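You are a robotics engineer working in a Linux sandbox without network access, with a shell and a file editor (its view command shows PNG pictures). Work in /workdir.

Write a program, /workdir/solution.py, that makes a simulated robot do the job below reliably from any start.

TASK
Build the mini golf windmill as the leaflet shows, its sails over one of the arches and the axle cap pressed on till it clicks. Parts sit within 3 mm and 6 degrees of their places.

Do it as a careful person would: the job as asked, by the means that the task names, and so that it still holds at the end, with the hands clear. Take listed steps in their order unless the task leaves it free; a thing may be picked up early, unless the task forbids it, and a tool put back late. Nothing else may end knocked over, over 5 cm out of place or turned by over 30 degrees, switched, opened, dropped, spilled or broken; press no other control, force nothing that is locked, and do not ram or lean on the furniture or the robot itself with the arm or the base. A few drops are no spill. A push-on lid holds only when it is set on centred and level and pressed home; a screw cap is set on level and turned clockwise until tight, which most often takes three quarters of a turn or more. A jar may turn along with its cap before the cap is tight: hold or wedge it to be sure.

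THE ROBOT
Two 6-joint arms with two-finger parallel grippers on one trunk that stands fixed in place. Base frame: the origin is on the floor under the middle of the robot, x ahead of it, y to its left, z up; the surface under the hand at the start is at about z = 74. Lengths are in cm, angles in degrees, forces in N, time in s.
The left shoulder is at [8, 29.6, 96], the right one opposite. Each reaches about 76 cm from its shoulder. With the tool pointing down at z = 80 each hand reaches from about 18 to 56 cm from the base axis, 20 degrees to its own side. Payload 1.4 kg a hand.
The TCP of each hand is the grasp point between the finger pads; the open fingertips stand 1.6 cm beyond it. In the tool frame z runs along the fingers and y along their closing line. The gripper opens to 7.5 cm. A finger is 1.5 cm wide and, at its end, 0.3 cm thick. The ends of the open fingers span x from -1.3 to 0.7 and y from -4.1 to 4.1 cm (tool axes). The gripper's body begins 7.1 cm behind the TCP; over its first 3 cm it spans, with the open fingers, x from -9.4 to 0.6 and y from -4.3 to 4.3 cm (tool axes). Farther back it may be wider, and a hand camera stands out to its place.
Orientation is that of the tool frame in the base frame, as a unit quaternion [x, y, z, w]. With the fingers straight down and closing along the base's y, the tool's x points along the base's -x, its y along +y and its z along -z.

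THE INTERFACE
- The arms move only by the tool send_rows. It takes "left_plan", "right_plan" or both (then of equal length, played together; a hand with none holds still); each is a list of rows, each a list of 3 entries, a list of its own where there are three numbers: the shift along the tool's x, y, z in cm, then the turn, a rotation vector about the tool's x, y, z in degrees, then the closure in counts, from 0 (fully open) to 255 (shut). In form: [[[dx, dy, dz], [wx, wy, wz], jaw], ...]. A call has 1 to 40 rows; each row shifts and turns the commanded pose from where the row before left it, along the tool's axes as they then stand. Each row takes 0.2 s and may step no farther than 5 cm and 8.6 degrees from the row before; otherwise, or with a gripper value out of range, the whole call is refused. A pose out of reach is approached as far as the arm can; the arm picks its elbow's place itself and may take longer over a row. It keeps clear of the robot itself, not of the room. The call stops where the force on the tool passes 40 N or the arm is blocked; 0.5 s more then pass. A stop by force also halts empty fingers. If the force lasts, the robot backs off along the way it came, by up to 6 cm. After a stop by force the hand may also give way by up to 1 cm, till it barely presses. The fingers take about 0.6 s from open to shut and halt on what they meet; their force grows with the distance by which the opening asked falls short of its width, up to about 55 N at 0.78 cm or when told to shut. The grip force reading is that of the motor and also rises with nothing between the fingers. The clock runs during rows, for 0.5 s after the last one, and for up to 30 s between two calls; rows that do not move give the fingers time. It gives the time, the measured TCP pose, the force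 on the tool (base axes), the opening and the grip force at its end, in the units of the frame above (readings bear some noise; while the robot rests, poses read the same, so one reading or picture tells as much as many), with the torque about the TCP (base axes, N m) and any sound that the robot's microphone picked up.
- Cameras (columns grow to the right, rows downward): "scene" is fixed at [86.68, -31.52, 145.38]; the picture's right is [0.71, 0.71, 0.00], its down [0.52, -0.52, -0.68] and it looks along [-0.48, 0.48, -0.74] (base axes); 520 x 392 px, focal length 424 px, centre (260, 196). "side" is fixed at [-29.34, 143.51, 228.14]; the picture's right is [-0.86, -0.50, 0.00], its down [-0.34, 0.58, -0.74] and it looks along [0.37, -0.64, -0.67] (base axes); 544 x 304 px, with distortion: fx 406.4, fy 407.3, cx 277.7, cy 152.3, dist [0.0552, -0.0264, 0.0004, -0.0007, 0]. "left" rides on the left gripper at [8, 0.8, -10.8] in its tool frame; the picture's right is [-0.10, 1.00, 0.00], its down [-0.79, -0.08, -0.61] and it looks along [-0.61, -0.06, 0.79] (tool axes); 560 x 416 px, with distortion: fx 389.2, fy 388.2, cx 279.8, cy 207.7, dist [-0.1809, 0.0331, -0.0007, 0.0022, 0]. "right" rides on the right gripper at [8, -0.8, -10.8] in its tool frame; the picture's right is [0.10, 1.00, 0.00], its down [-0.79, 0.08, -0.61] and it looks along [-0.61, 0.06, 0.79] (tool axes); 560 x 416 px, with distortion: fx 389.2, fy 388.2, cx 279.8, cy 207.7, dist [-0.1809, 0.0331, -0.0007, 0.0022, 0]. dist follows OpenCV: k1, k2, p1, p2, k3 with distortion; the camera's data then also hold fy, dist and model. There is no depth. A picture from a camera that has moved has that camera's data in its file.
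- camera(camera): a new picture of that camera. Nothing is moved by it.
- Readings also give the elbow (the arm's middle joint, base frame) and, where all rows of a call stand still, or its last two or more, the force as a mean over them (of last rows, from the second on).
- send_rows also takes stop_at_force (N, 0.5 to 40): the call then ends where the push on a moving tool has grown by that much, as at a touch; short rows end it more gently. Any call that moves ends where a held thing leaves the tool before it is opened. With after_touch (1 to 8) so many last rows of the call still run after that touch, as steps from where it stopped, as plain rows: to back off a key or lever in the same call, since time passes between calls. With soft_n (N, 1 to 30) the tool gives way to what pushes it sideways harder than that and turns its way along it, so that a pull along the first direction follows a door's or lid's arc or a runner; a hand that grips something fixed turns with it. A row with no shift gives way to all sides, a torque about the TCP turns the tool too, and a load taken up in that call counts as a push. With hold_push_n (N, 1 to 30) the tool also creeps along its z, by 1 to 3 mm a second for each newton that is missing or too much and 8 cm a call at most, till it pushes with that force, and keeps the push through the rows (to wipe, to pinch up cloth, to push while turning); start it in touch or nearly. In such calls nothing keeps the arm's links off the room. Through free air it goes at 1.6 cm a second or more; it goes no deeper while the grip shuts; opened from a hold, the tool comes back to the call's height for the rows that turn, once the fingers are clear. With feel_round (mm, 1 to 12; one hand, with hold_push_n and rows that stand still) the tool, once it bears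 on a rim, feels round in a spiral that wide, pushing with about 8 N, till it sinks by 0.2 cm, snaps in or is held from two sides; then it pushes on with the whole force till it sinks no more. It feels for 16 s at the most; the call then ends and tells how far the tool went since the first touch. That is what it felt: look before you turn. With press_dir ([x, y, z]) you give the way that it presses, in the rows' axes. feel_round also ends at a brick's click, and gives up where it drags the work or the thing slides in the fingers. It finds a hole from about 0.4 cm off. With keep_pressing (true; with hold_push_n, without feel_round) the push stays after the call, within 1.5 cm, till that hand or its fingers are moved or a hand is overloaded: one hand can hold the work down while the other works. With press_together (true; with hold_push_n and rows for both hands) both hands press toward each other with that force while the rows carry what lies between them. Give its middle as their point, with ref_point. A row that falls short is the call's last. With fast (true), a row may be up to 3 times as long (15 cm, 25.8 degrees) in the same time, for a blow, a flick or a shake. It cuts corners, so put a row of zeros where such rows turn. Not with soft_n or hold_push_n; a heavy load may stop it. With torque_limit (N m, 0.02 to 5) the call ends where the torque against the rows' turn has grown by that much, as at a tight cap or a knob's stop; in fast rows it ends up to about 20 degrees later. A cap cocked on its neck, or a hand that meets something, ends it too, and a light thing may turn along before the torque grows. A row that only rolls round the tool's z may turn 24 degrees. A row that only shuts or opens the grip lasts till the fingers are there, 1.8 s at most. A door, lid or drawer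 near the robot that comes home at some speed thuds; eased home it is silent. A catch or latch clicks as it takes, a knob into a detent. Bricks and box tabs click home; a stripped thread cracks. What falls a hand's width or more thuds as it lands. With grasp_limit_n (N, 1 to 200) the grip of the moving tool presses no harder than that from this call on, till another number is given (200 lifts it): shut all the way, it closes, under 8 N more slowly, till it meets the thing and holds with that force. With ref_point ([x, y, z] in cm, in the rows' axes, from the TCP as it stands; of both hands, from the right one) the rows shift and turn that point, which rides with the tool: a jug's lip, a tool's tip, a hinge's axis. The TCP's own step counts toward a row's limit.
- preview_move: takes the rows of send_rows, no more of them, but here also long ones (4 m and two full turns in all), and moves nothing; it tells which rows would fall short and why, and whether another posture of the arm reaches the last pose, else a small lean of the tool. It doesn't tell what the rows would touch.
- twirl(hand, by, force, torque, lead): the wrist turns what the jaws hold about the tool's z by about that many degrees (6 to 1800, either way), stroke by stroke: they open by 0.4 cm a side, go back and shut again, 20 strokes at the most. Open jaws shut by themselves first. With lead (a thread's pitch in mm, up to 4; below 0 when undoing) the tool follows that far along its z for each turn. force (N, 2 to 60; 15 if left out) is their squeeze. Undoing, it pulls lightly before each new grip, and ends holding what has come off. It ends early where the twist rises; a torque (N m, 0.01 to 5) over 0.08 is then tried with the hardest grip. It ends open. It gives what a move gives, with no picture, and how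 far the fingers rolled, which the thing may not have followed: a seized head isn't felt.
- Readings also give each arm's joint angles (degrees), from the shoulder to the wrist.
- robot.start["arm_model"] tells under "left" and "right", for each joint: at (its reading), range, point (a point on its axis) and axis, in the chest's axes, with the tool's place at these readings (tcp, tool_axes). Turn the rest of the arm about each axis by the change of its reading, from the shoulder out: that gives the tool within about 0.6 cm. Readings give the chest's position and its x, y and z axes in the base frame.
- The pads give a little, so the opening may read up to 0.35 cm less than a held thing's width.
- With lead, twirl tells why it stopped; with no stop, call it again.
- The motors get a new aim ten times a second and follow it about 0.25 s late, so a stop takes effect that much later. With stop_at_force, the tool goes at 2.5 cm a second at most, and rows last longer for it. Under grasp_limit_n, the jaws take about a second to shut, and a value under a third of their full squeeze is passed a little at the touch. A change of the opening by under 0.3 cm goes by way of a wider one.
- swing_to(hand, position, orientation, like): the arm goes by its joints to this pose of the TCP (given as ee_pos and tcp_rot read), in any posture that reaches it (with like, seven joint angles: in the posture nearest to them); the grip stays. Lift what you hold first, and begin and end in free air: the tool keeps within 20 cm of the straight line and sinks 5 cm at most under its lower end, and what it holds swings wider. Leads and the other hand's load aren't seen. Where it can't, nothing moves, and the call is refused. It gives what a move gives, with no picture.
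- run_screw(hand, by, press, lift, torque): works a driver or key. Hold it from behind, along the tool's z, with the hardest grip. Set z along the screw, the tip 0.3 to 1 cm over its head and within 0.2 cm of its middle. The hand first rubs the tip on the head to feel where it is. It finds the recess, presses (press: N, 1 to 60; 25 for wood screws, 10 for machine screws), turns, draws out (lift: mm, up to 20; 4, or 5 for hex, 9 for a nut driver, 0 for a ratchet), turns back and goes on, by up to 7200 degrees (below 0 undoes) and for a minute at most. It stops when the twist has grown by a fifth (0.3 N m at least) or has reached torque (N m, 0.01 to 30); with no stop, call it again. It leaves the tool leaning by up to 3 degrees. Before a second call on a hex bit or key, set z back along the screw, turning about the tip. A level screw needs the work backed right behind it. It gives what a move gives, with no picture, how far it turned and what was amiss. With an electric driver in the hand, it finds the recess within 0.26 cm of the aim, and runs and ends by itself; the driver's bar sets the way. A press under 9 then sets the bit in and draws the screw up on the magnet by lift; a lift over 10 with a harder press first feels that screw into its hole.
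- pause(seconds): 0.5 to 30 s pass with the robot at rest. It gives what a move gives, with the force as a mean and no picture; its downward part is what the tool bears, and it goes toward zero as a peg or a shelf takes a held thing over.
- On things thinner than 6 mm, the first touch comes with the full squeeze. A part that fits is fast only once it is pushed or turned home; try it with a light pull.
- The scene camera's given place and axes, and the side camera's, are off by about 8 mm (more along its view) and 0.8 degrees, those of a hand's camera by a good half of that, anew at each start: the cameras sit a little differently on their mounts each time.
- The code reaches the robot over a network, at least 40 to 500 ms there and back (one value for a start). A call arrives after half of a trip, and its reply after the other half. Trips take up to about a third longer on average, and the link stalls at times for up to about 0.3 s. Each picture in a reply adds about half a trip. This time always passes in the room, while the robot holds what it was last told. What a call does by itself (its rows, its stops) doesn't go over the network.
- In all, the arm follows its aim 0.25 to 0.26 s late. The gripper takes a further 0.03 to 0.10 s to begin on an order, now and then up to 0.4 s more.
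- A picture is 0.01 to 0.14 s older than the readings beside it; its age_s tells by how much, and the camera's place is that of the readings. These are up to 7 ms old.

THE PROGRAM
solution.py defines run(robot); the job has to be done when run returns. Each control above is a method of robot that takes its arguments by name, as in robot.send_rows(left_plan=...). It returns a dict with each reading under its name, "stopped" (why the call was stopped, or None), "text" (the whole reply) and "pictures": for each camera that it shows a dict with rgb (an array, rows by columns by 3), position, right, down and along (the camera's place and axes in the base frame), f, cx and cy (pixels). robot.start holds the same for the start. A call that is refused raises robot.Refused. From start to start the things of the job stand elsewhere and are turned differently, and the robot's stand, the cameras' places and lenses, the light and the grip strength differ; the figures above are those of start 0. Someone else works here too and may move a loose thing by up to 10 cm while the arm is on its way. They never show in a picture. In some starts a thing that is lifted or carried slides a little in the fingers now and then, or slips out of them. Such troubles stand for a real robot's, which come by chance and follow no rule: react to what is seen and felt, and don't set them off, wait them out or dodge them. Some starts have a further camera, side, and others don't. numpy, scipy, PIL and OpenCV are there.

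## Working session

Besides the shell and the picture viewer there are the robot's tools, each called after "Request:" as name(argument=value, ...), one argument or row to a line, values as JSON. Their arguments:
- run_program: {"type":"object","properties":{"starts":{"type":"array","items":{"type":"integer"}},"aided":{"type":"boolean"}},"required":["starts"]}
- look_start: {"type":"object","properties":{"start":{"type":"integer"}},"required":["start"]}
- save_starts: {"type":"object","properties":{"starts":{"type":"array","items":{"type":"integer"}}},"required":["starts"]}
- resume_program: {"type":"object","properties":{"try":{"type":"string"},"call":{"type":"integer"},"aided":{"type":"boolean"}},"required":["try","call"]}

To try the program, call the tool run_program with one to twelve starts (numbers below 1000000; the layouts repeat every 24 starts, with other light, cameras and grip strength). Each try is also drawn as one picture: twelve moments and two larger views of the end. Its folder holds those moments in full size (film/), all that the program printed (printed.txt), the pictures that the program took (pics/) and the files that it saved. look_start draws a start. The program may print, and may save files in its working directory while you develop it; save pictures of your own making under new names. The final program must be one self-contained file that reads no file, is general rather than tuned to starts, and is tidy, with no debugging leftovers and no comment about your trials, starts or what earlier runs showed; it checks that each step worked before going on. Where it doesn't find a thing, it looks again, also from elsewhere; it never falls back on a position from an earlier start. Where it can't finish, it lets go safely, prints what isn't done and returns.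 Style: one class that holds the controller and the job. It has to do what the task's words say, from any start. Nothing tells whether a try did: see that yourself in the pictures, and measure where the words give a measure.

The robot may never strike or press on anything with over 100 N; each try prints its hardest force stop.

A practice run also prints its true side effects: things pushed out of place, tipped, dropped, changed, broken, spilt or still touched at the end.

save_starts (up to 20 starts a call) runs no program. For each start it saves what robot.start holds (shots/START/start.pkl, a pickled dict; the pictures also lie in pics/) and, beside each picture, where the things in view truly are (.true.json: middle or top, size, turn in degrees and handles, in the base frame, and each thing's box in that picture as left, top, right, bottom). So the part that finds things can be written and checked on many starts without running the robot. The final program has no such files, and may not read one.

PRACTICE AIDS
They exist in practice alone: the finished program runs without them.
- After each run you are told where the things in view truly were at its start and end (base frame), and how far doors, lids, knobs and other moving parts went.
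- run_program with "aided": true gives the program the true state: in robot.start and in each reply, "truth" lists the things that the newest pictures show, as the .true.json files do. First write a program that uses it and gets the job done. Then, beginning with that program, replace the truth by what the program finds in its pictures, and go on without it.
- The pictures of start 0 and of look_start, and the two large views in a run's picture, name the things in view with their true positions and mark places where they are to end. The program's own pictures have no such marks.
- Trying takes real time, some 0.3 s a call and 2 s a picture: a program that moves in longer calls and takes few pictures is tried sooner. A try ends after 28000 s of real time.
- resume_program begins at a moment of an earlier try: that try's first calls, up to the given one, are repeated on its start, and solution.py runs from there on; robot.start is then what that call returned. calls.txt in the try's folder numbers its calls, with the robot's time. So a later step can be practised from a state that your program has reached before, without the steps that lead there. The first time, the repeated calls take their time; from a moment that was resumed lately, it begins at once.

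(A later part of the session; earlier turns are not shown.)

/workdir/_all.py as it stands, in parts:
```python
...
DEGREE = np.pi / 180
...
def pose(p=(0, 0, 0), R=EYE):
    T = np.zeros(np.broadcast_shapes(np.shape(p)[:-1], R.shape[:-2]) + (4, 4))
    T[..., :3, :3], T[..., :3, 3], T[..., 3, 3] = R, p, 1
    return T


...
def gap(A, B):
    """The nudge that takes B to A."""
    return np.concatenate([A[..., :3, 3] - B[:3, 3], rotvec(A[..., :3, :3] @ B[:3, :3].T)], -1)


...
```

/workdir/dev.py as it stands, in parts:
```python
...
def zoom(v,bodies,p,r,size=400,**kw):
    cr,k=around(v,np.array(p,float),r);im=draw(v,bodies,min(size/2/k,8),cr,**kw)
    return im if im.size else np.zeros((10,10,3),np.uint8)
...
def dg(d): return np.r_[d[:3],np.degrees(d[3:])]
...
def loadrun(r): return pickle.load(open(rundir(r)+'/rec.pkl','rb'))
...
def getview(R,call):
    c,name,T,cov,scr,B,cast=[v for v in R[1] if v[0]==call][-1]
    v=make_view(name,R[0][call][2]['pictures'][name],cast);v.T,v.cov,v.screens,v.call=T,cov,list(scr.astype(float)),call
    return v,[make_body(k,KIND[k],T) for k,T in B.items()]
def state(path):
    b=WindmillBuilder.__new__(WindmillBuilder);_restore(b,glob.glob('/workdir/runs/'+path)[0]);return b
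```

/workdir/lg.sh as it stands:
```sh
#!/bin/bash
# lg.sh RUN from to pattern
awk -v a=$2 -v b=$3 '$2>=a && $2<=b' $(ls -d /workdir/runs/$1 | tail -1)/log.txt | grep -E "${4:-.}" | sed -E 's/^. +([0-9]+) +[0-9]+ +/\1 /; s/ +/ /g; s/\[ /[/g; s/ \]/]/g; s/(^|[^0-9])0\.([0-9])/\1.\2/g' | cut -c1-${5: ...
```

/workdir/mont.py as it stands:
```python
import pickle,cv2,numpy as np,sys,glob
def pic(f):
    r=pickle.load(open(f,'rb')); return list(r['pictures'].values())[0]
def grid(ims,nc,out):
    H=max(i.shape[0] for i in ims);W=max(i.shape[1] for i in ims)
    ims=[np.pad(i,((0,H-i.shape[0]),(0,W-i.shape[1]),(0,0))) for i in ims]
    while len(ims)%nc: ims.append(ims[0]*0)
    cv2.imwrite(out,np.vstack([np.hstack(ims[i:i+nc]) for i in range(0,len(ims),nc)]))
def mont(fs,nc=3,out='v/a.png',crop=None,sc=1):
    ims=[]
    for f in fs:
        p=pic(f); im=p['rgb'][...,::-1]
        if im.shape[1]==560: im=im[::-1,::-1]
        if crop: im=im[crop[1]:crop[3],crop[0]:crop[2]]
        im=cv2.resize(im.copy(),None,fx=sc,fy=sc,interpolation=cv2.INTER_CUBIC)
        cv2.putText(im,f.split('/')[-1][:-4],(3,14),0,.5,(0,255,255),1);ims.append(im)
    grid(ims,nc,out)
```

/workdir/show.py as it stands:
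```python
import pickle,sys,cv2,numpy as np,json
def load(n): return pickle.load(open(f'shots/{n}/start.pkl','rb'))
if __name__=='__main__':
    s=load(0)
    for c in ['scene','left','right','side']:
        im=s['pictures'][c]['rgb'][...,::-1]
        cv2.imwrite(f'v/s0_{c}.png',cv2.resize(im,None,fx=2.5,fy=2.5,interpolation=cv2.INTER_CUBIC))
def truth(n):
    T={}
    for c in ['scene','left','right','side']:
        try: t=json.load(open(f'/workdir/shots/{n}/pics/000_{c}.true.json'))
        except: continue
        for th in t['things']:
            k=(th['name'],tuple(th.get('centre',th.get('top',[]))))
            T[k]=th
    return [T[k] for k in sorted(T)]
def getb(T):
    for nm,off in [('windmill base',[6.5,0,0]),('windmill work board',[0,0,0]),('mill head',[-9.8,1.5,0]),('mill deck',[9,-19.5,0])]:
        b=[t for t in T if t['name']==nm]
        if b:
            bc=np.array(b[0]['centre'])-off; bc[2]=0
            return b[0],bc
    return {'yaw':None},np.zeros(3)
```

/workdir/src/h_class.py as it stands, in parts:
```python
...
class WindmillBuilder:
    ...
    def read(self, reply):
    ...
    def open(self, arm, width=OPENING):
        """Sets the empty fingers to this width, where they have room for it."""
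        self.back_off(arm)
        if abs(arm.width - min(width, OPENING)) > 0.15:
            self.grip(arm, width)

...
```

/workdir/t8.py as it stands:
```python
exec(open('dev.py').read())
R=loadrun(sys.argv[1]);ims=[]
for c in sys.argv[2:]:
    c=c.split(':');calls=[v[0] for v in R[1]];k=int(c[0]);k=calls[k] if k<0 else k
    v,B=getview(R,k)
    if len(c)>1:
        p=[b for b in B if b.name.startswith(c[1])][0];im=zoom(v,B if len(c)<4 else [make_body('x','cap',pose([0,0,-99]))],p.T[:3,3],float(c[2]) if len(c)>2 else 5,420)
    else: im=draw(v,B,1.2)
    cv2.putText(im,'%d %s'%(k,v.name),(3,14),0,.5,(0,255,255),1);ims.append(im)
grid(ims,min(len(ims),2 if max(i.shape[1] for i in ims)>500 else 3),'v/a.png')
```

```bash
cd /workdir; cat seg.sh; ./seg.sh 029_start103 'second plain wall done' 'trouble' 'plan|end |measure|RETRY|gripped|STATE' 210 | head -40
```

```text
#!/bin/bash
# seg.sh RUN 'from state' 'to state' regex [width]
f=$(ls -d /workdir/runs/$1 | tail -1)/log.txt
a=$(grep "STATE $2 call" $f | head -1 | awk '{print $2}'); b=$(grep "STATE $3 call" $f | tail -1 | awk '{print $2}')
/workdir/lg.sh "$1" ${a:-0} ${b:-9999} "$4" ${5:-170}
199 STATE second plain wall done call 199 t 204.0
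200 plan first arched wall left 4.43 = .59 + 3.84 best .02 1.88 [0. 4.9 6.7] [-0. -.74 -.67]
200 plan first arched wall right 2.76 = .30 + 2.46 best .14 2.46 [0. 2.2 6.9] [-0. .89 -.45]
202 send left 20 lag [-.04 -.01 -.14 .67 .54 .63] F [1.8 .1 1.6] w 1.76 None
203 send right 2 lag [-.32 .32 -.25 -.42 -.79 .1] F [-.6 -.3 .2] w 2.64 None
205 send right 17 lag [.02 .42 -.5 -.91 -.67 -.44] F [-3.8 -3.5 -.1] w 2.64 None
208 send right 2 lag [-.12 .48 -.01 -1.03 -.94 -.44] F [-.6 -.9 1.7] w 2.64 None
209 send right 2 lag [-.07 .17 .19 -.91 -.75 -.49] F [-1.6 -.3 1.3] w 2.64 None
210 send right 2 lag [-.1 .18 .47 -1.02 -.54 -.51] F [0. -.3 2.1] w 2.64 None
211 send right 2 lag [-.17 .23 .43 -1.02 -.7 -.73] F [.1 -.4 1.5] w 2.64 None
212 send right 1 lag [-.12 .18 .48 -1.13 -.66 -.77] F [-.1 .2 1.6] w 2.64 None
215 send right 1 lag [-.16 .15 .3 -.86 -.85 -.68] F [-.4 .4 2.3] w 2.64 None
216 send right 1 lag [-.09 .16 .29 -.82 -.64 -.38] F [-.1 -.6 2.1] w 2.64 None
217 send right 1 lag [-.09 .22 .14 -.65 -.65 -.5] F [-1.4 -.7 1.2] w 2.64 None
218 send right 2 lag [-.03 .06 .24 -.61 -.61 -.45] F [-1.5 -1.7 1.4] w .56 None
218 gripped .56 28.0 [-.01 -.05 .1 -.16 -.69 -.37]
219 send right 9 lag [-.08 -.41 -.18 .66 -.59 -.41] F [.4 .1 -1.8] w .56 None
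219 end first arched wall [inf inf 1.85 2.09 2.67]
221 send right 19 lag [-.19 .47 -1.09 1.38 .72 -1.13] F [3.2 .3 .4] w .56 None
222 send left 2 lag [.04 .27 -.44 .31 .33 .52] F [2.4 .4 1.8] w 7.52 None
224 send left 17 lag [.17 .23 .22 -1.19 .45 -.89] F [-.7 1.3 1.4] w 7.52 None
224 STATE first arched wall call 224 t 243.3
227 measure first arched wall .87/255 .98/82 [-.23 1.01 9.79 .09 1.25 -.5] slid [-.55 .05 .5 .02 .74 .93] on [6.43 -0. 2.45] 
228 send right 1 lag [-.14 -.67 1.58 -.91 .46 -.19] F [3.1 .7 .6] w .56 None
229 send right 1 lag [-.04 -1.2 1.89 -1.92 .43 .2] F [6.4 .8 .8] w .56 None
230 send right 1 lag [-.1 -1.01 1.72 -2.11 .3 .03] F [1.5 0. -1.3] w .56 None
231 send right 1 lag [-.13 -.54 .96 -1.5 .26 -.05] F [5.3 .4 .2] w .56 None
232 send right 1 lag [-.18 -.22 -.14 -.36 .08 -.09] F [4.8 -.2 .2] w .56 None
235 measure first arched wall .86/246 .97/83 [-.06 .12 7.9 -.29 .61 -.68] slid [0. .01 .05 .02 -.11 .15] on [6.44 -0. 2.46] 
236 send right 1 lag [-.15 -.25 .01 -.32 .17 -.19] F [-.2 -.4 -1.1] w .56 None
237 send right 1 lag [-.17 -.12 -.33 -.1 .18 -.17] F [5.7 .2 -.6] w .56 None
240 measure first arched wall .92/243 .97/82 [-.01 .05 7.79 -.21 .41 -.59] slid [.02 -.01 -.07 -.04 .04 -.16] on [6.43 -.01 2.46] 
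241 send right 1 lag [-.05 -.34 -.09 -.42 .02 -.41] F [6.1 -.1 -.2] w .56 None
242 send right 1 lag [-.1 .1 -1.01 .45 -.02 -.58] F [6.9 .9 .2] w .56 None
245 measure first arched wall .89/245 .97/82 [.06 -.03 6.88 -.12 .25 -.6] slid [.06 -0. -.05 -.01 -.18 -.02] on [6.44 -0. 2.46] 
246 send right 2 lag [-.05 -0. .24 .07 -.13 -.41] F [-5.5 -.4 -.8] w .56 None
247 send right 2 lag [-.01 -.06 .28 .13 -.18 -.31] F [.2 -.1 1.5] w .56 None
248 send right 1 lag [-.03 -.08 .39 -.42 -.17 -.34] F [2.1 .5 1.3] w .56 None
249 send right 1 lag [-.04 -.17 .54 -.77 -.15 -.39] F [2.3 .2 .4] w .56 None
250 send right 1 lag [-.09 .16 .1 -.37 .58 -.46] F [4.7 -.6 3.9] w .56 None
```

```bash
cd /workdir; ./lg.sh 029_start103 245 300 'measure|RETRY|creep' 190 | sed 's/first arched wall//' | head -48; python3 - <<'EOF'
exec(open('dev.py').read())
b=state('029_start103/state_first_arched_wall.pkl');a=b.arms['right'];print(a.errors[:6]/DEGREE,a.q/DEGREE,a.motors/DEGREE)
EOF
```

```text
245 measure  .89/245 .97/82 [.06 -.03 6.88 -.12 .25 -.6] slid [.06 -0. -.05 -.01 -.18 -.02] on [6.44 -0. 2.46] 
245 creep [-.08 .03 -2.43 .12 -.25 .6] lag [.3 -.07 .41 .11 -.75 .12] [6.9 .3 -.4]
246 creep [-.39 .04 -2.35 .01 .53 .41] lag [-.06 -.04 -.12 .03 -.03 .2] [-5.5 -.4 -.8]
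247 creep [-.22 .07 -1.73 .1 .19 .19] lag [-.13 0. -.08 .07 .1 .22] [.2 -.1 1.5]
248 creep [.12 .05 -1.28 .23 -.41 .11] lag [.07 .02 -.06 .17 -.37 .2] [2.1 .5 1.3]
249 creep [.17 .03 -.92 .16 -.48 .06] lag [.19 .03 -.01 .22 -.7 .21] [2.3 .2 .4]
250 creep [.17 -.24 -.87 -.63 -.09 -.29] lag [.29 -.23 -.26 -.48 -.64 -.15] [4.7 -.6 3.9]
251 creep [.09 -.17 -.79 -.71 -.33 -.06] lag [.32 -.31 -.48 -.81 -.96 -.2] [-7.8 -.3 1.9]
252 creep [0. -.33 -.66 -1.3 -.03 -.27] lag [.28 -.57 -.64 -1.62 -.76 -.56] [3.3 .7 7.]
253 creep [.02 -.3 -.57 -1.7 -.22 -.3] lag [.3 -.74 -.86 -1.77 -.57 -.66] [-6.6 .5 3.9]
254 creep [.01 -.16 -.49 -2.46 -.41 -.35] lag [.31 -.78 -1.08 -2.15 -.49 -.7] [-.8 -.6 5.2]
255 creep [.01 -.12 -.39 -2.72 -.61 -.19] lag [.31 -.83 -1.28 -2.41 -.65 -.65] [-6.3 .5 4.8]
259 measure  .84/217 .96/84 [-.2 .28 5.22 2.65 1.31 0.] slid [-.13 .08 .07 .14 .59 .57] on [6.45 -0. 2.45] 
263 measure  .87/218 .96/85 [-.18 .25 5.16 2.09 .5 .24] slid [.09 -.02 -.12 -.01 -.2 .05] on [6.45 0. 2.45] 
263 creep [.16 -.25 -1.16 -2.09 -.5 -.24] lag [.38 -.66 -.73 -2.28 -.78 -.59] [-2. -.5 3.3]
264 creep [.05 .01 -1.04 -2.46 -.82 -.07] lag [.35 -.55 -.91 -1.75 -.78 -.32] [.9 .3 6.6]
265 creep [-0. -.07 -.95 -3.1 -1.04 -.24] lag [.32 -.61 -1.1 -2. -.82 -.36] [-7. .2 6.1]
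266 creep [-.03 -.09 -.81 -3.71 -1.15 -.43] lag [.29 -.66 -1.2 -2. -.61 -.44] [-6.8 -.7 5.3]
270 measure  .89/204 .96/84 [-.19 .36 4.7 3.7 1.56 .76] slid [.01 .02 .08 .03 .31 .13] on [6.44 -.01 2.45] 
270 creep [.17 -.36 -.7 -3.7 -1.56 -.76] lag [.12 -.14 -.01 -.4 -.26 -.39] [6.1 .6 .1]
271 creep [.17 -.34 -.7 -3.63 -1.4 -.86] lag [.21 -.32 -.18 -1.21 -.44 -.78] [7.4 .7 1.4]
272 creep [.1 -.26 -.63 -3.54 -1.32 -.5] lag [.24 -.44 -.29 -1.21 -.42 -.42] [2.3 -.1 1.]
273 creep [.13 -.06 -.57 -3.36 -1.59 -.38] lag [.33 -.4 -.38 -1.2 -.74 -.37] [2.3 .4 2.6]
274 creep [.13 -.03 -.52 -3.42 -1.66 -.43] lag [.4 -.41 -.48 -1.34 -.84 -.37] [-3.7 .7 2.6]
275 creep [.07 .01 -.46 -3.53 -1.77 -.41] lag [.42 -.39 -.57 -1.38 -.91 -.28] [-7.2 -.4 3.6]
276 creep [.1 -.08 -.36 -3.72 -2.04 -.29] lag [.49 -.47 -.63 -1.55 -1.24 -.18] [-5.8 -.1 3.5]
277 creep [.06 -.02 -.27 -3.75 -2.13 -.45] lag [.5 -.46 -.69 -1.58 -1.37 -.4] [-3. .8 4.1]
278 creep [.1 -.02 -.12 -3.75 -2.13 -.45] lag [.58 -.47 -.69 -1.57 -1.4 -.42] [.6 .2 4.4]
279 creep [.06 .03 -.04 -3.7 -2.18 -.38] lag [.6 -.44 -.69 -1.51 -1.51 -.37] [-8.1 1. 3.5]
280 creep [.06 .05 .03 -3.7 -2.4 -.33] lag [.63 -.4 -.64 -1.5 -1.79 -.31] [-6. .1 2.4]
281 creep [.07 .04 .06 -3.59 -2.29 -.35] lag [.67 -.38 -.61 -1.38 -1.73 -.3] [.5 .2 2.5]
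282 creep [.13 -.03 .05 -3.52 -2.35 -.39] lag [.78 -.42 -.62 -1.29 -1.86 -.33] [-1.4 -1. 2.]
283 creep [.1 .01 .08 -3.52 -2.35 -.39] lag [.83 -.4 -.59 -1.27 -1.94 -.36] [-7.1 -.1 2.5]
284 creep [.07 -.07 .21 -3.7 -2.17 -.37] lag [.87 -.47 -.46 -1.44 -1.85 -.35] [-5.5 .1 2.2]
285 creep [.05 -.06 .21 -3.71 -2.03 -.28] lag [.85 -.48 -.45 -1.45 -1.7 -.28] [4.5 0. 4.4]
288 measure  .86/175 .97/85 [-.2 .04 3.86 3.68 2.24 .29] slid [-.06 .07 .03 -.13 .08 .15] on [6.44 .01 2.46] 
288 creep [.18 -.05 .14 -3.68 -2.24 -.29] lag [.85 -.48 -.43 -1.45 -1.7 -.28] [3.1 -.8 2.4]
289 creep [.18 .09 .17 -3.39 -2.39 -.19] lag [.87 -.33 -.41 -1.16 -1.89 -.16] [-6.8 -.4 .2]
290 creep [.18 .03 .23 -3.2 -2.56 -.2] lag [.95 -.32 -.35 -.94 -2.2 -.12] [-8.1 -.5 .8]
291 creep [.16 .04 .24 -3.27 -2.49 -.15] lag [.94 -.27 -.34 -1.01 -2.17 -.03] [-8.5 .2 1.9]
292 creep [.16 .04 .24 -3.27 -2.49 -.15] lag [.96 -.23 -.34 -1. -2.22 0.] [-7.5 -.2 .6]
293 creep [.17 .02 .27 -3.25 -2.6 -.13] lag [.97 -.21 -.31 -.97 -2.36 .07] [-7.6 .1 2.1]
294 creep [.16 -.04 .24 -3.2 -2.78 -.14] lag [.96 -.24 -.34 -.91 -2.56 .08] [-9.2 -.4 1.6]
295 creep [.22 -.02 .36 -3.07 -2.8 -.25] lag [1.03 -.22 -.22 -.79 -2.58 -.03] [3.2 1. 1.5]
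296 creep [.17 -0. .4 -3.08 -2.66 -.16] lag [.93 -.18 -.18 -.81 -2.39 .1] [-4.3 -.5 1.4]
297 creep [.11 -.06 .4 -3.12 -2.62 -.24] lag [.91 -.22 -.18 -.84 -2.41 .02] [-9. -.1 -1.1]
298 creep [.02 .02 .37 -3.09 -2.75 -.02] lag [.87 -.18 -.21 -.8 -2.59 .19] [-7.5 -.3 -.1]
[ 0.24  0.2   0.25 -0.43  1.53  1.17] [ 13.85  61.38  38.01  53.87 -59.31 -61.39] [ 13.33  61.02  37.4   54.57 -61.   -63.06]
```

```bash
cd /workdir; python3 t8.py 029_start103 '244:first arched wall:9' '258:first arched wall:9' '287:first arched wall:9' '245:first arched wall:7' '259:first arched wall:7' '288:first arched wall:7'
```

```text
(no output)
```

View /workdir/v/a.png

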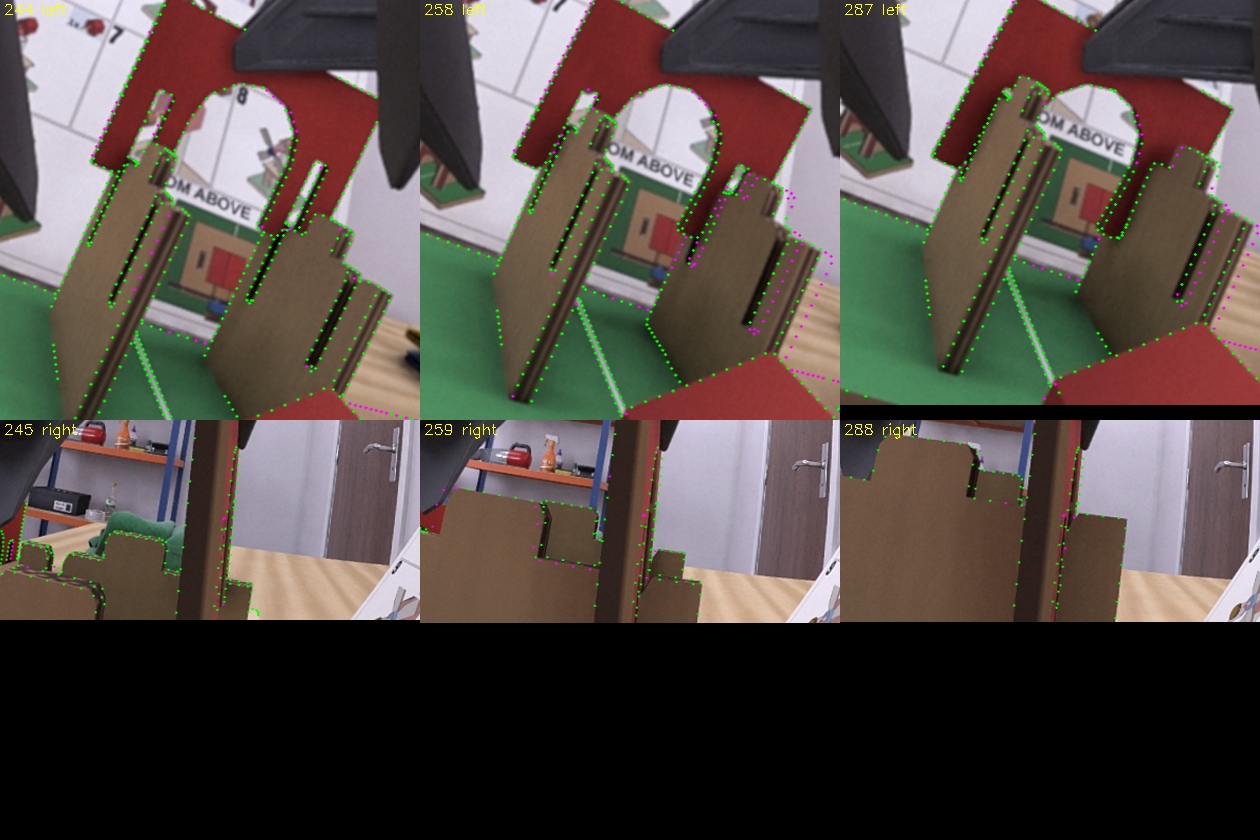

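```bash
cd /workdir; cat > t33.py <<'EOF'
exec(open('dev.py').read())
R=loadrun(sys.argv[1]);ims=[]
for a in sys.argv[2:]:
    c,p,r,*raw=a.split(':');v,B=getview(R,int(c))
    if raw: B=B[:1]
    ims.append(zoom(v,B,eval(p),float(r),size=380,gain=1.5))
H=max(i.shape[0] for i in ims);W=max(i.shape[1] for i in ims);n=min(len(ims),3 if len(ims)!=4 else 4)
o=np.zeros((H*((len(ims)+n-1)//n),W*n,3),np.uint8)
for k,i in enumerate(ims): o[k//n*H:k//n*H+i.shape[0],k%n*W:k%n*W+i.shape[1]]=i
cv2.imwrite('v/a.png',o)
EOF
python3 t33.py 029_start103 239:9.7,-3.8,10:3:r 244:9.7,-3.8,10:3:r 258:9.7,-3.8,10:3:r 240:9.7,-3.8,10:2:r 245:9.7,-3.8,10:2:r 259:9.7,-3.8,10:2:r; python3 - <<'EOF'
exec(open('dev.py').read())
R=loadrun('029_start103')
for v in R[1]:
    if 225<v[0]<290 and v[1]=='left':
        B=v[5];print(v[0],*[dg(gap(B[k]@pose(7.5*Z),B['base']@pose([0,y,7.5]))) for k,y in(('first plain wall',-3.8),('second plain wall',3.8))])
EOF
```

```text
226 [ 0.08 -0.02 -0.05  0.16 -0.11  0.37] [ 0.09 -0.02 -0.04 -0.2  -0.03  0.67]
234 [ 0.12 -0.03 -0.05  0.01  0.04  0.51] [ 0.11 -0.03 -0.06 -0.18  0.22  0.79]
239 [ 0.09 -0.02 -0.05 -0.11  0.07  0.48] [ 0.15 -0.04 -0.06 -0.04  0.33  0.74]
244 [ 0.07 -0.09 -0.04  0.31 -0.02  0.44] [ 0.14 -0.1  -0.04  0.4   0.27  0.35]
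258 [ 0.13 -0.03  0.06 -0.06 -0.02  0.94] [ 0.09  0.02 -0.09 -0.27  0.33  0.47]
262 [ 0.1   0.04  0.03 -0.62 -0.18  1.49] [ 0.06  0.05 -0.07 -0.52  0.22  0.47]
269 [ 0.16  0.11  0.01 -1.03  0.04  1.61] [ 0.03  0.03 -0.03 -0.48 -0.05  1.  ]
287 [ 0.19  0.18 -0.04 -1.71  0.24  1.08] [ 0.06 -0.02 -0.03 -0.31  0.17  0.57]
```

View /workdir/v/a.png

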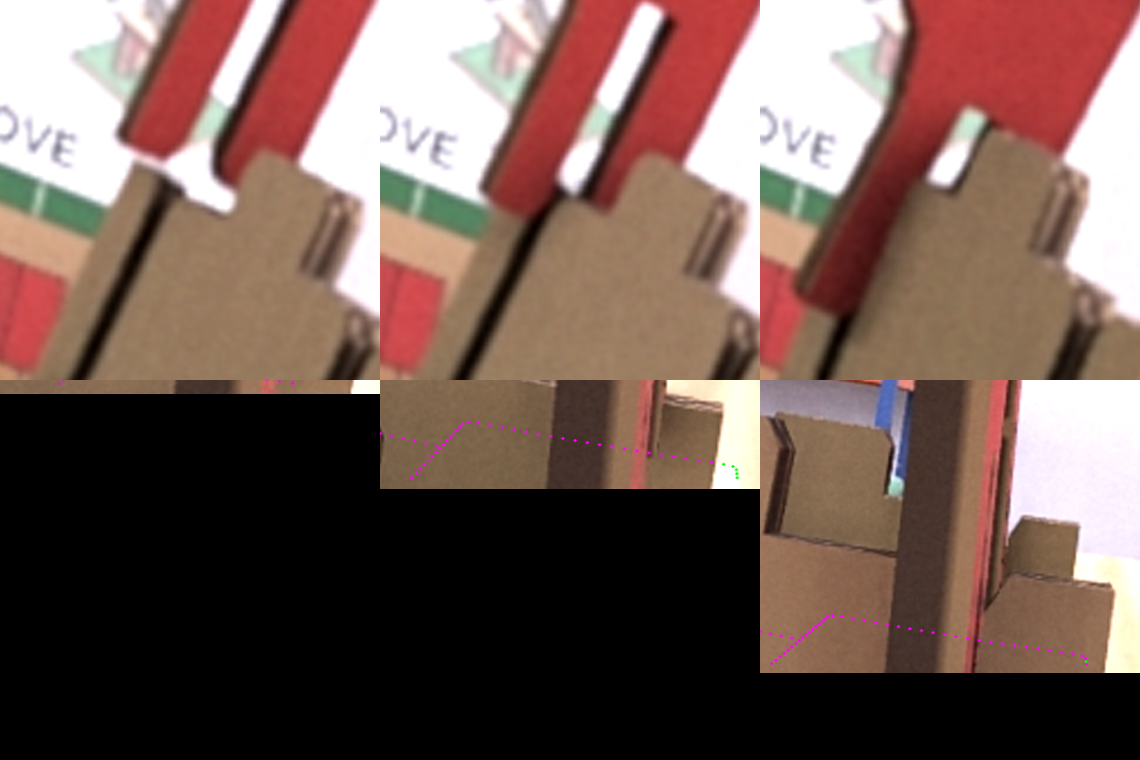

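```bash
cd /workdir; cat t10.py; python3 t10.py 029_start103 right 245 256; python3 t8.py 029_start103 '245' '259'
```

```text
exec(open('dev.py').read())
R=loadrun(sys.argv[1])[0];side=sys.argv[2];arm=make_arm(R[0][2],side)
cmd=None;q0=None
for i,(k,kw,r) in enumerate(R):
    if isinstance(r,str):continue
    if k=='swing_to' and kw['hand']==side: cmd=inv(arm.chest)@pose(kw['position'],Rotation.from_quat(kw['orientation']).as_matrix())
    if k=='send_rows':
        for row in kw.get(side+'_plan',[]): cmd=cmd@pose(row[0],rot(np.radians(row[1])))
    if int(sys.argv[3])<=i<=int(sys.argv[4]):
        if side+'_ee_pos' in r: T=pose(r[side+'_ee_pos'],Rotation.from_quat(r[side+'_tcp_rot']).as_matrix())
        elif side in r.get('pictures',{}): T=camera_pose(r['pictures'][side])@inv(arm.told_mount)
        else: continue
        q=solve(arm,inv(arm.chest)@T)/DEGREE
        if q0 is None:q0=q;print(q0)
        print(i,k[:4],r.get('t'),solve(arm,cmd)/DEGREE-q0,q-q0)
[ 12.47  60.09  45.34  48.1  -60.7  -64.94]
245 came None [-0.23 -0.43 -0.    0.13 -0.09 -0.48] [0. 0. 0. 0. 0. 0.]
246 send 257.7 [-0.23 -0.24  0.97 -0.71 -0.24 -0.93] [-0.17 -0.23  0.71 -0.78 -0.1  -0.51]
247 send 258.9 [-0.18  0.09  1.52 -0.86 -0.36 -1.21] [-0.17  0.13  1.28 -1.03 -0.18 -0.89]
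248 send 259.6 [-0.11 -0.03  2.69 -1.78 -0.37 -1.21] [-0.07  0.05  2.31 -1.37 -0.19 -0.87]
249 send 260.4 [-0.11 -0.03  3.52 -2.83 -0.44 -1.27] [-0.07  0.13  3.   -2.08 -0.28 -0.88]
250 send 261.2 [-0.14 -0.06  4.36 -3.93 -0.48 -1.33] [-0.04 -0.22  4.26 -3.57 -1.05 -0.85]
251 send 262.0 [-0.2  -0.02  4.88 -4.63 -0.15 -1.16] [-0.16  0.1   3.88 -3.56 -1.12 -0.53]
252 send 262.8 [-0.23  0.04  5.34 -5.16  0.12 -1.22] [-0.19  0.15  4.45 -4.62 -1.67 -0.52]
253 send 263.5 [-0.54  0.49  5.18 -5.   -0.28 -1.38] [-0.36  0.29  4.56 -4.79 -2.15 -0.51]
254 send 264.4 [-0.88  0.97  5.1  -4.95 -0.82 -1.67] [-0.78  0.45  4.8  -5.02 -3.06 -0.67]
255 send 265.2 [-0.98  1.05  5.61 -5.48 -0.82 -1.69] [-0.91  0.49  5.1  -5.5  -3.31 -0.33]
256 send 266.3 [-0.91  0.48  5.11 -5.5  -3.31 -0.34] [-0.9   0.69  4.23 -4.64 -3.8  -0.4 ]
```

View /workdir/v/a.png

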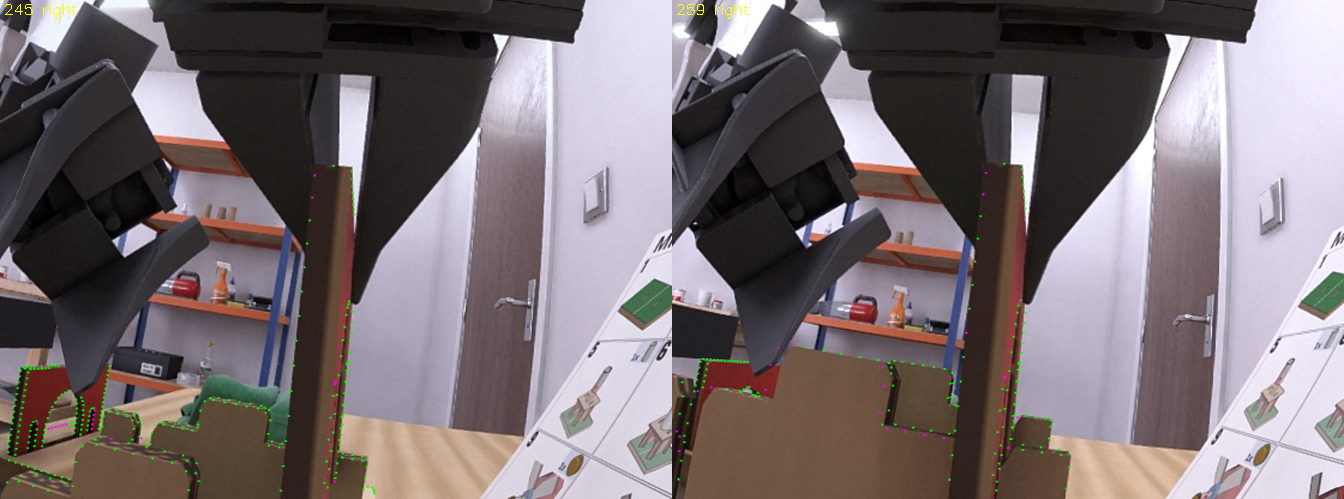

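```bash
cd /workdir; ./seg.sh 029_start96 'second plain wall done' 'first arched wall done' 'plan | end |measure|TROUBLE|gripped|MEET' 200 | sed 's/first arched wall//' | head -32; echo; ./seg.sh 029_start96 'sails' 'sails done' 'measure|TROUBLE|gripped|sits|hints|SOUND|STRAI' 200 | head -14
```

```text
170 plan  left 3.84 = .18 + 3.66 best .06 3.15 [0. 0. 6.9] [-0. -.63 -.78]
170 plan  right inf = inf + inf best inf 3.09 [0. 0. 6.4] [0. -.93 .36]
187 gripped .59 28.0 [.01 .01 -.06 .05 -.32 -.04]
188 end  [inf inf inf inf inf]
188 MEET  3.2422700433661764 [-8.85 26.05 86.17 60.22 48.96 -63.23] [48. 1.87 123.8 -13.91 -1.27 -30.75] [-0. -4.9 6.7]
196 measure  .96/135 .98/42 [-14.61 -2.6 17.42 -8.12 -25.73 -27.98] slid [.54 -.03 .45 -.19 -1.61 -.32] on [6.55 -.04 2.42] 
203 measure  .87/133 .94/44 [-14.33 -3.14 16.65 -4.63 -25.99 -27.1] slid [-.42 -.03 .92 -.24 -3.53 -.38] on [6.56 -.05 2.42] 
211 measure  .76/127 .91/22 [-14.48 -2.95 16.91 -4.76 -26.47 -26.19] slid [.13 .1 -.3 1. -.19 -.36] on [6.52 -.05 2.41] 
215 gripped .0 3.4 [-.32 -.05 .24 -.57 -3.16 -1.44]
216 TROUBLE the fingers missed the 
217 end  [inf inf inf inf inf]
217 MEET  3.456704666115709 [-33.89 37.65 71.32 56.54 54.01 -96.47] [13.19 -31.64 134.6 25.71 -34.99 -35.85] [-0. -4.9 6.7]
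230 measure  .86/138 .00/0 [-23.21 -22.16 17.89 -11.61 -7.19 -31.19] slid [-.02 -.1 .06 -.88 .22 .47] on [6.52 -.05 2.41] 
233 measure  .95/124 .00/0 [-22.86 -21.63 17.65 -15.34 -6.9 -31.55] slid [-.58 -.07 -.33 -.43 3.82 1.1] on [6.52 -.05 2.41] 
233 TROUBLE the  or its seat isn't seen where it should be
234 end  [inf inf inf inf inf]
234 MEET  3.4033659373325693 [-6.18 16.43 98.26 62.4 41.03 -70.65] [44.51 3.99 134.94 -33.08 -20.17 -22.17] [-0. -4.9 6.7]
243 measure  .86/140 .95/57 [-19.18 1.1 15.06 5.7 -16.68 -19.05] slid [.01 -.05 .09 -.78 -3.09 -.1] on [6.5 -.02 2.39] 
251 measure  .83/154 .94/59 [-19.3 .79 15.13 3.75 -16.6 -19.41] slid [.28 -.03 .17 .13 2.01 .24] on [6.5 -.02 2.4] 
259 measure  .87/160 .97/57 [-19.32 .85 15.37 2.19 -16.71 -19.88] slid [.12 -.03 -.21 .13 1.61 .44] on [6.5 -.02 2.39] 
263 gripped .08 .1 [-.07 -.12 -.1 .19 1.66 .16]
264 TROUBLE the fingers missed the 
293 plan  left 3.73 = .39 + 3.34 best .06 3.16 [0. 2.2 6.9] [0. .81 -.59]
293 plan  right inf = inf + inf best 1.70 3.11 [0. 0. 6.4] [0. -.93 .36]
310 gripped .59 28.4 [.01 .02 -.01 -.42 -.33 -.17]
311 end  [inf inf inf inf 2.76]
319 measure  .96/249 .98/125 [-.22 -.04 9.74 -.1 -.1 .31] slid [-.07 .01 .02 -.23 .34 -.06] on [6.57 -0. 2.43] 
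328 measure  .95/241 .98/125 [.06 -.09 8.21 -.14 .01 .36] slid [-.01 .02 .03 .01 .02 -.02] on [6.57 .01 2.43] 
335 measure  .94/242 1.00/126 [-.07 .01 7.76 .15 .51 .54] slid [.02 .01 -.01 -.07 .19 .04] on [6.57 .01 2.43] 
340 measure  .96/237 .98/123 [-.3 .05 6.95 .35 1.09 .57] slid [-.03 .01 .02 -.14 .01 .09] on [6.6 .01 2.42] 
350 measure  .90/196 1.00/126 [.08 .07 4.48 .29 .17 -.33] slid [.03 .01 -.02 .19 -.21 .05] on [6.61 -0. 2.42] 
366 measure  .86/175 .98/123 [.06 .09 3.81 .59 -.18 -.34] slid [.03 .02 -.03 -.12 .31 .22] on [6.62 -.02 2.42] 

792 measure sails .95/421 .95/111 [-5.27 .36 -.44 .02 1.07 .48] slid [-.14 -.01 -.11 1.66 -.15 -8.83] on [6.8 .04 19.54] 
800 measure sails .93/472 .97/111 [-3.65 .12 .31 0. .1 -.23] slid [-.01 .01 .02 0. -.03 -.04] on [6.81 .03 19.51] 
809 measure sails .94/482 .97/108 [-3.17 .08 -.1 0. -.03 -.35] slid [.01 -.02 -0. .01 -.02 .01] on [6.79 .04 19.53] 
814 measure sails .95/478 .98/114 [-2.41 .03 .08 -.02 -.86 -1.17] slid [.01 .02 .02 -.04 -.02 -.05] on [6.81 .07 19.53] 
819 measure sails .94/466 .99/108 [-1.96 .01 .12 -.05 -2.44 -.43] slid [-.02 -.02 -.04 .03 -.07 .02] on [6.87 .07 19.57] 
842 sits sails .25/457 [-.09 .07 .52] 
856 hints sails | [2.6 .3 21.5] .33/562 | [-7.1 -21. .6] .02/117 | [2.6 .3 21.5] .31/557 | [2.6 .2 21.5] .32/562 | [1.5 .4 21.3] .23/629 | [.9 .2 21.7] .22/651
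856 TROUBLE the sails doesn't sit as it should
872 hints sails | [16.7 -12.8 1.] .52/442 | [-7.3 -21. .8] .01/104 | [2.5 .3 21.6] 1.00/31 | [2.5 .3 21.6] 1.00/31 | [1.5 .2 21.4] .43/31 | [-.4 .6 21.4] .33/27
```

```bash
cd /workdir; ./lg.sh 029_start96 190 215 'look|   ' 150 | grep -v creep| head -14; python3 t8.py 029_start96 '195:first arched wall:9' '202:first arched wall:9' '210:first arched wall:9' '196:first arched wall:9' '203:first arched wall:9' '211:first arched wall:9'
```

```text
190 send left 11 lag [-.17 -.73 .34 -.5 .61 .19] F [0. .4 -1.9] w .59 None
191 send right 2 lag [-.07 -.12 .18 .28 .38 -.38] F [1.9 -.5 1.9] w 2.62 None
192 travel right 1.8 1 19 [47.13 -9.09 130.35 -9.37 -2.78 -30.22] [-12.91 -8.65 28.]
193 send right 19 lag [.12 -.06 -.31 -.8 -.33 -.58] F [3.1 2. .3] w 2.62 None
196 look left .98 of 598 [.06 0. -.04 -.03 .19 .21] #195
196 look right .99 of 211 [.06 .06 .12 .15 .07 .12] #196
196 boboar .99/165 babase .98/42 fiarch .96/135 search 1.00/61 dedeck 1.00/102 tutube .99/60 hehead .99/74 sasail .98/146 cacap .98/22
196 measure first arched wall .96/135 .98/42 [-14.61 -2.6 17.42 -8.12 -25.73 -27.98] slid [.54 -.03 .45 -.19 -1.61 -.32] on [6.55 -.04 2.42] 
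197 send right 2 lag [-.2 .18 -.2 -.84 -.73 -.42] F [-2.1 -1.8 .2] w 2.62 None
198 send right 2 lag [-.24 .15 -.12 -1.16 -.85 -.4] F [-2.5 -2.5 -1.8] w 2.62 None
199 send right 2 lag [-.28 .25 -.18 -1.08 -.72 -.28] F [-1.9 -2.3 -.7] w 2.62 None
200 send right 1 lag [-.09 .17 -.16 -.83 -.42 -.27] F [-3.3 -2.4 -.5] w 2.62 None
203 look left .96 of 603 [.03 -.02 -.01 .02 .02 .04] #202
203 look right .96 of 193 [-.04 .14 .07 .07 .05 .31] #203
```

View /workdir/v/a.png

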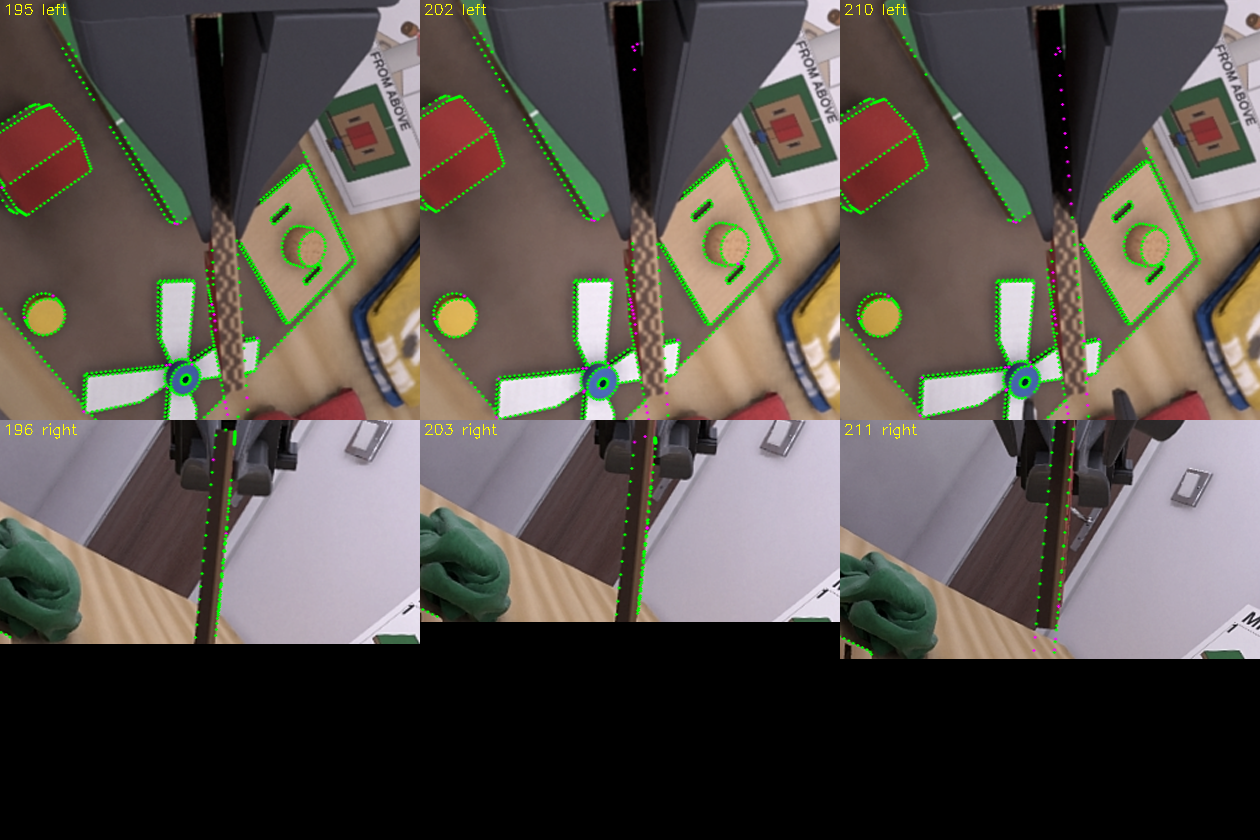

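```bash
cd /workdir; ./seg.sh 029_start72 'deck' 'deck done' 'measure|RETRY|creep' 150 | head -32; grep -B7 "TROUBLE the left arm fell" runs/029_start100/log.txt | cut -c1-220
```

```text
53 creep [.3 .15 -4.22 .63 -.32 1.15] lag [.32 .08 -.01 .1 -.44 .56] [-2.2 .3 0.]
54 creep [.04 .04 -3.22 .38 .18 .56] lag [.21 .05 -.08 .09 -.17 .53] [-2.3 .1 1.2]
55 creep [.04 .01 -2.5 .38 .04 .56] lag [.23 .05 -.19 .24 -.26 .79] [-.5 -.6 1.6]
56 creep [.03 -.01 -1.78 -.09 .03 .25] lag [.23 .02 -.11 -.09 -.27 .7] [.4 .9 1.4]
57 creep [-.01 .06 -1.3 -.1 .03 0.] lag [.2 .09 -.14 -.11 -.28 .44] [.1 0. 1.9]
58 creep [-.11 .03 -.88 -.11 .17 0.] lag [.08 .1 -.23 -.11 -.13 .48] [.7 -.3 1.5]
59 creep [.01 .04 -.3 -.1 .03 .01] lag [.13 .12 -.15 -.1 -.23 .5] [-.7 .4 .9]
60 creep [.01 -.02 .07 -.11 .03 .01] lag [.13 .09 -.1 -.11 -.23 .53] [.3 1.1 2.3]
62 creep [-0. .04 -.64 -.09 .15 -.03] lag [.09 .09 -.1 -.17 -.09 .38] [-.1 -1. 1.4]
63 creep [.07 -.01 -.44 -.1 .15 -.03] lag [.16 .07 -.15 -.17 -.09 .41] [-1.4 .3 2.1]
64 creep [.01 -.01 -.17 -.1 0. -.03] lag [.13 .06 -.15 -.18 -.26 .41] [-.8 .5 1.1]
65 creep [-.01 .02 .01 -.1 0. -.02] lag [.11 .09 -.14 -.17 -.26 .4] [-.9 -.2 1.4]
74 measure first plain wall .89/192 .98/263 [.34 -.2 3.63 -.42 -1.02 -1.68] slid [-.39 .04 -.12 .77 -.64 .23] on [6.53 -.05 2.44] 
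74 creep [-.34 .2 -1.83 .42 1.02 1.68] lag [-.17 .32 -.22 .28 .15 .67] [-3.1 2.3 .7]
75 creep [-.12 .08 -1.39 .23 .49 .99] lag [-.16 .32 -.23 .33 .19 .64] [.1 .7 .7]
76 creep [.12 -.07 -1.04 -.04 .12 .77] lag [0. .21 -.24 .18 .07 .81] [-.1 -.4 .5]
77 creep [-.01 -0. -.67 -.02 .01 .41] lag [-.07 .25 -.18 .15 -.05 .76] [-4.2 3.6 -.3]
78 creep [.26 -.15 -.35 -.13 -.47 .12] lag [.2 .09 -.16 .02 -.52 .63] [.8 -.9 1.4]
79 creep [.29 -.2 .17 -.3 -.62 -.07] lag [.37 -.04 .05 -.22 -.79 .45] [-3.4 1.9 .4]
82 measure first plain wall .94/185 .97/276 [-.23 .27 1.66 1.49 .64 .46] slid [.02 .02 -.02 -1.27 .2 .41] on [6.49 -.07 2.45] 
82 creep [.23 -.27 -.31 -1.49 -.64 -.46] lag [.33 -.01 .03 -.11 -.75 .49] [-3.1 2.1 .6]
83 creep [.18 -.18 -.13 -1.53 -.67 -.35] lag [.39 -.06 .05 -.22 -.9 .54] [-4. 3.8 .8]
84 creep [-.08 -.04 -.19 -1.28 -.06 -.4] lag [.24 -.01 -.08 -.03 -.38 .46] [1.1 .2 1.]
85 creep [-.08 .07 -.15 -1.27 -.06 -.4] lag [.19 .08 -.16 -.01 -.36 .41] [-.4 .6 .7]
86 creep [-.03 0. -0. -1.27 -.06 -.4] lag [.2 .05 -.1 .01 -.32 .43] [.6 .1 1.5]
89 measure first plain wall .98/184 .97/254 [.07 .03 1.35 1.54 -.09 .41] slid [-0. -0. -0. -.08 -.07 .2] on [6.51 -.09 2.45] 
89 creep [-.07 -.03 -.85 -1.54 .09 -.41] lag [.18 .05 -.09 .01 -.32 .43] [1. -.4 1.1]
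90 creep [-.02 -.29 -.47 -1.61 -.02 -.56] lag [.21 -.22 -.16 -.67 -.38 .09] [.7 .4 .8]
91 creep [-.04 -.19 -.13 -1.54 .2 -.42] lag [.17 -.24 -.28 -.62 -.2 .12] [-.6 -.4 1.3]
92 creep [-.02 -.14 .05 -1.6 .08 -.57] lag [.17 -.26 -.24 -.69 -.32 -.1] [0. -.3 2.]
95 measure first plain wall .97/173 .98/261 [.02 .07 .47 1.38 -.09 .48] slid [.01 -.02 -.02 .03 .03 -.18] on [6.51 -.08 2.46] 
95 creep [-.02 -.07 -.47 -1.38 .09 -.48] lag [.17 -.25 -.22 -.62 -.32 .05] [-.8 -.3 .9]
2  308    29   creep [-0.03  0.34 -1.49  3.58 -0.68 -0.02] lag [ 0.3   0.8  -1.4   2.51 -0.58  0.24] [-6.9  0.7  4.4]
2  309    29 send left 2 lag [-0.1  -0.18  0.21 -0.22 -1.05  0.06] F [4.6 0.  3.4] w 0.6 None
1  312    29 look left 0.86 of 591 [-0.07 -0.08  0.02 -0.08  0.09 -0.18] #311
1  312    29 look right 0.91 of 557 [ 0.03  0.03 -0.02  0.03  0.03  0.04] #312
1  312    29     boboar 0.92/158 babase 0.93/259 fiplai 0.78/248 seplai 0.71/85 fiarch 0.91/205 dedeck 1.00/49 tutube 0.94/19 hehead 0.95/95 sasail 1.00/27
1  312    29 measure first arched wall 0.91/205 0.93/259 [-0.23 -0.66  6.12 -5.39  1.51 -0.36] slid [ 0.05  0.06  0.1  -0.29  0.87 -0.32] on [ 6.51 -0.    2.41] 
2  313    29 send left 6 lag [-0.28  0.27 -0.44  0.47 -4.61  0.26] F [4.7 0.4 4. ] w 0.6 None
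1  314    29 TROUBLE the left arm fell short
```

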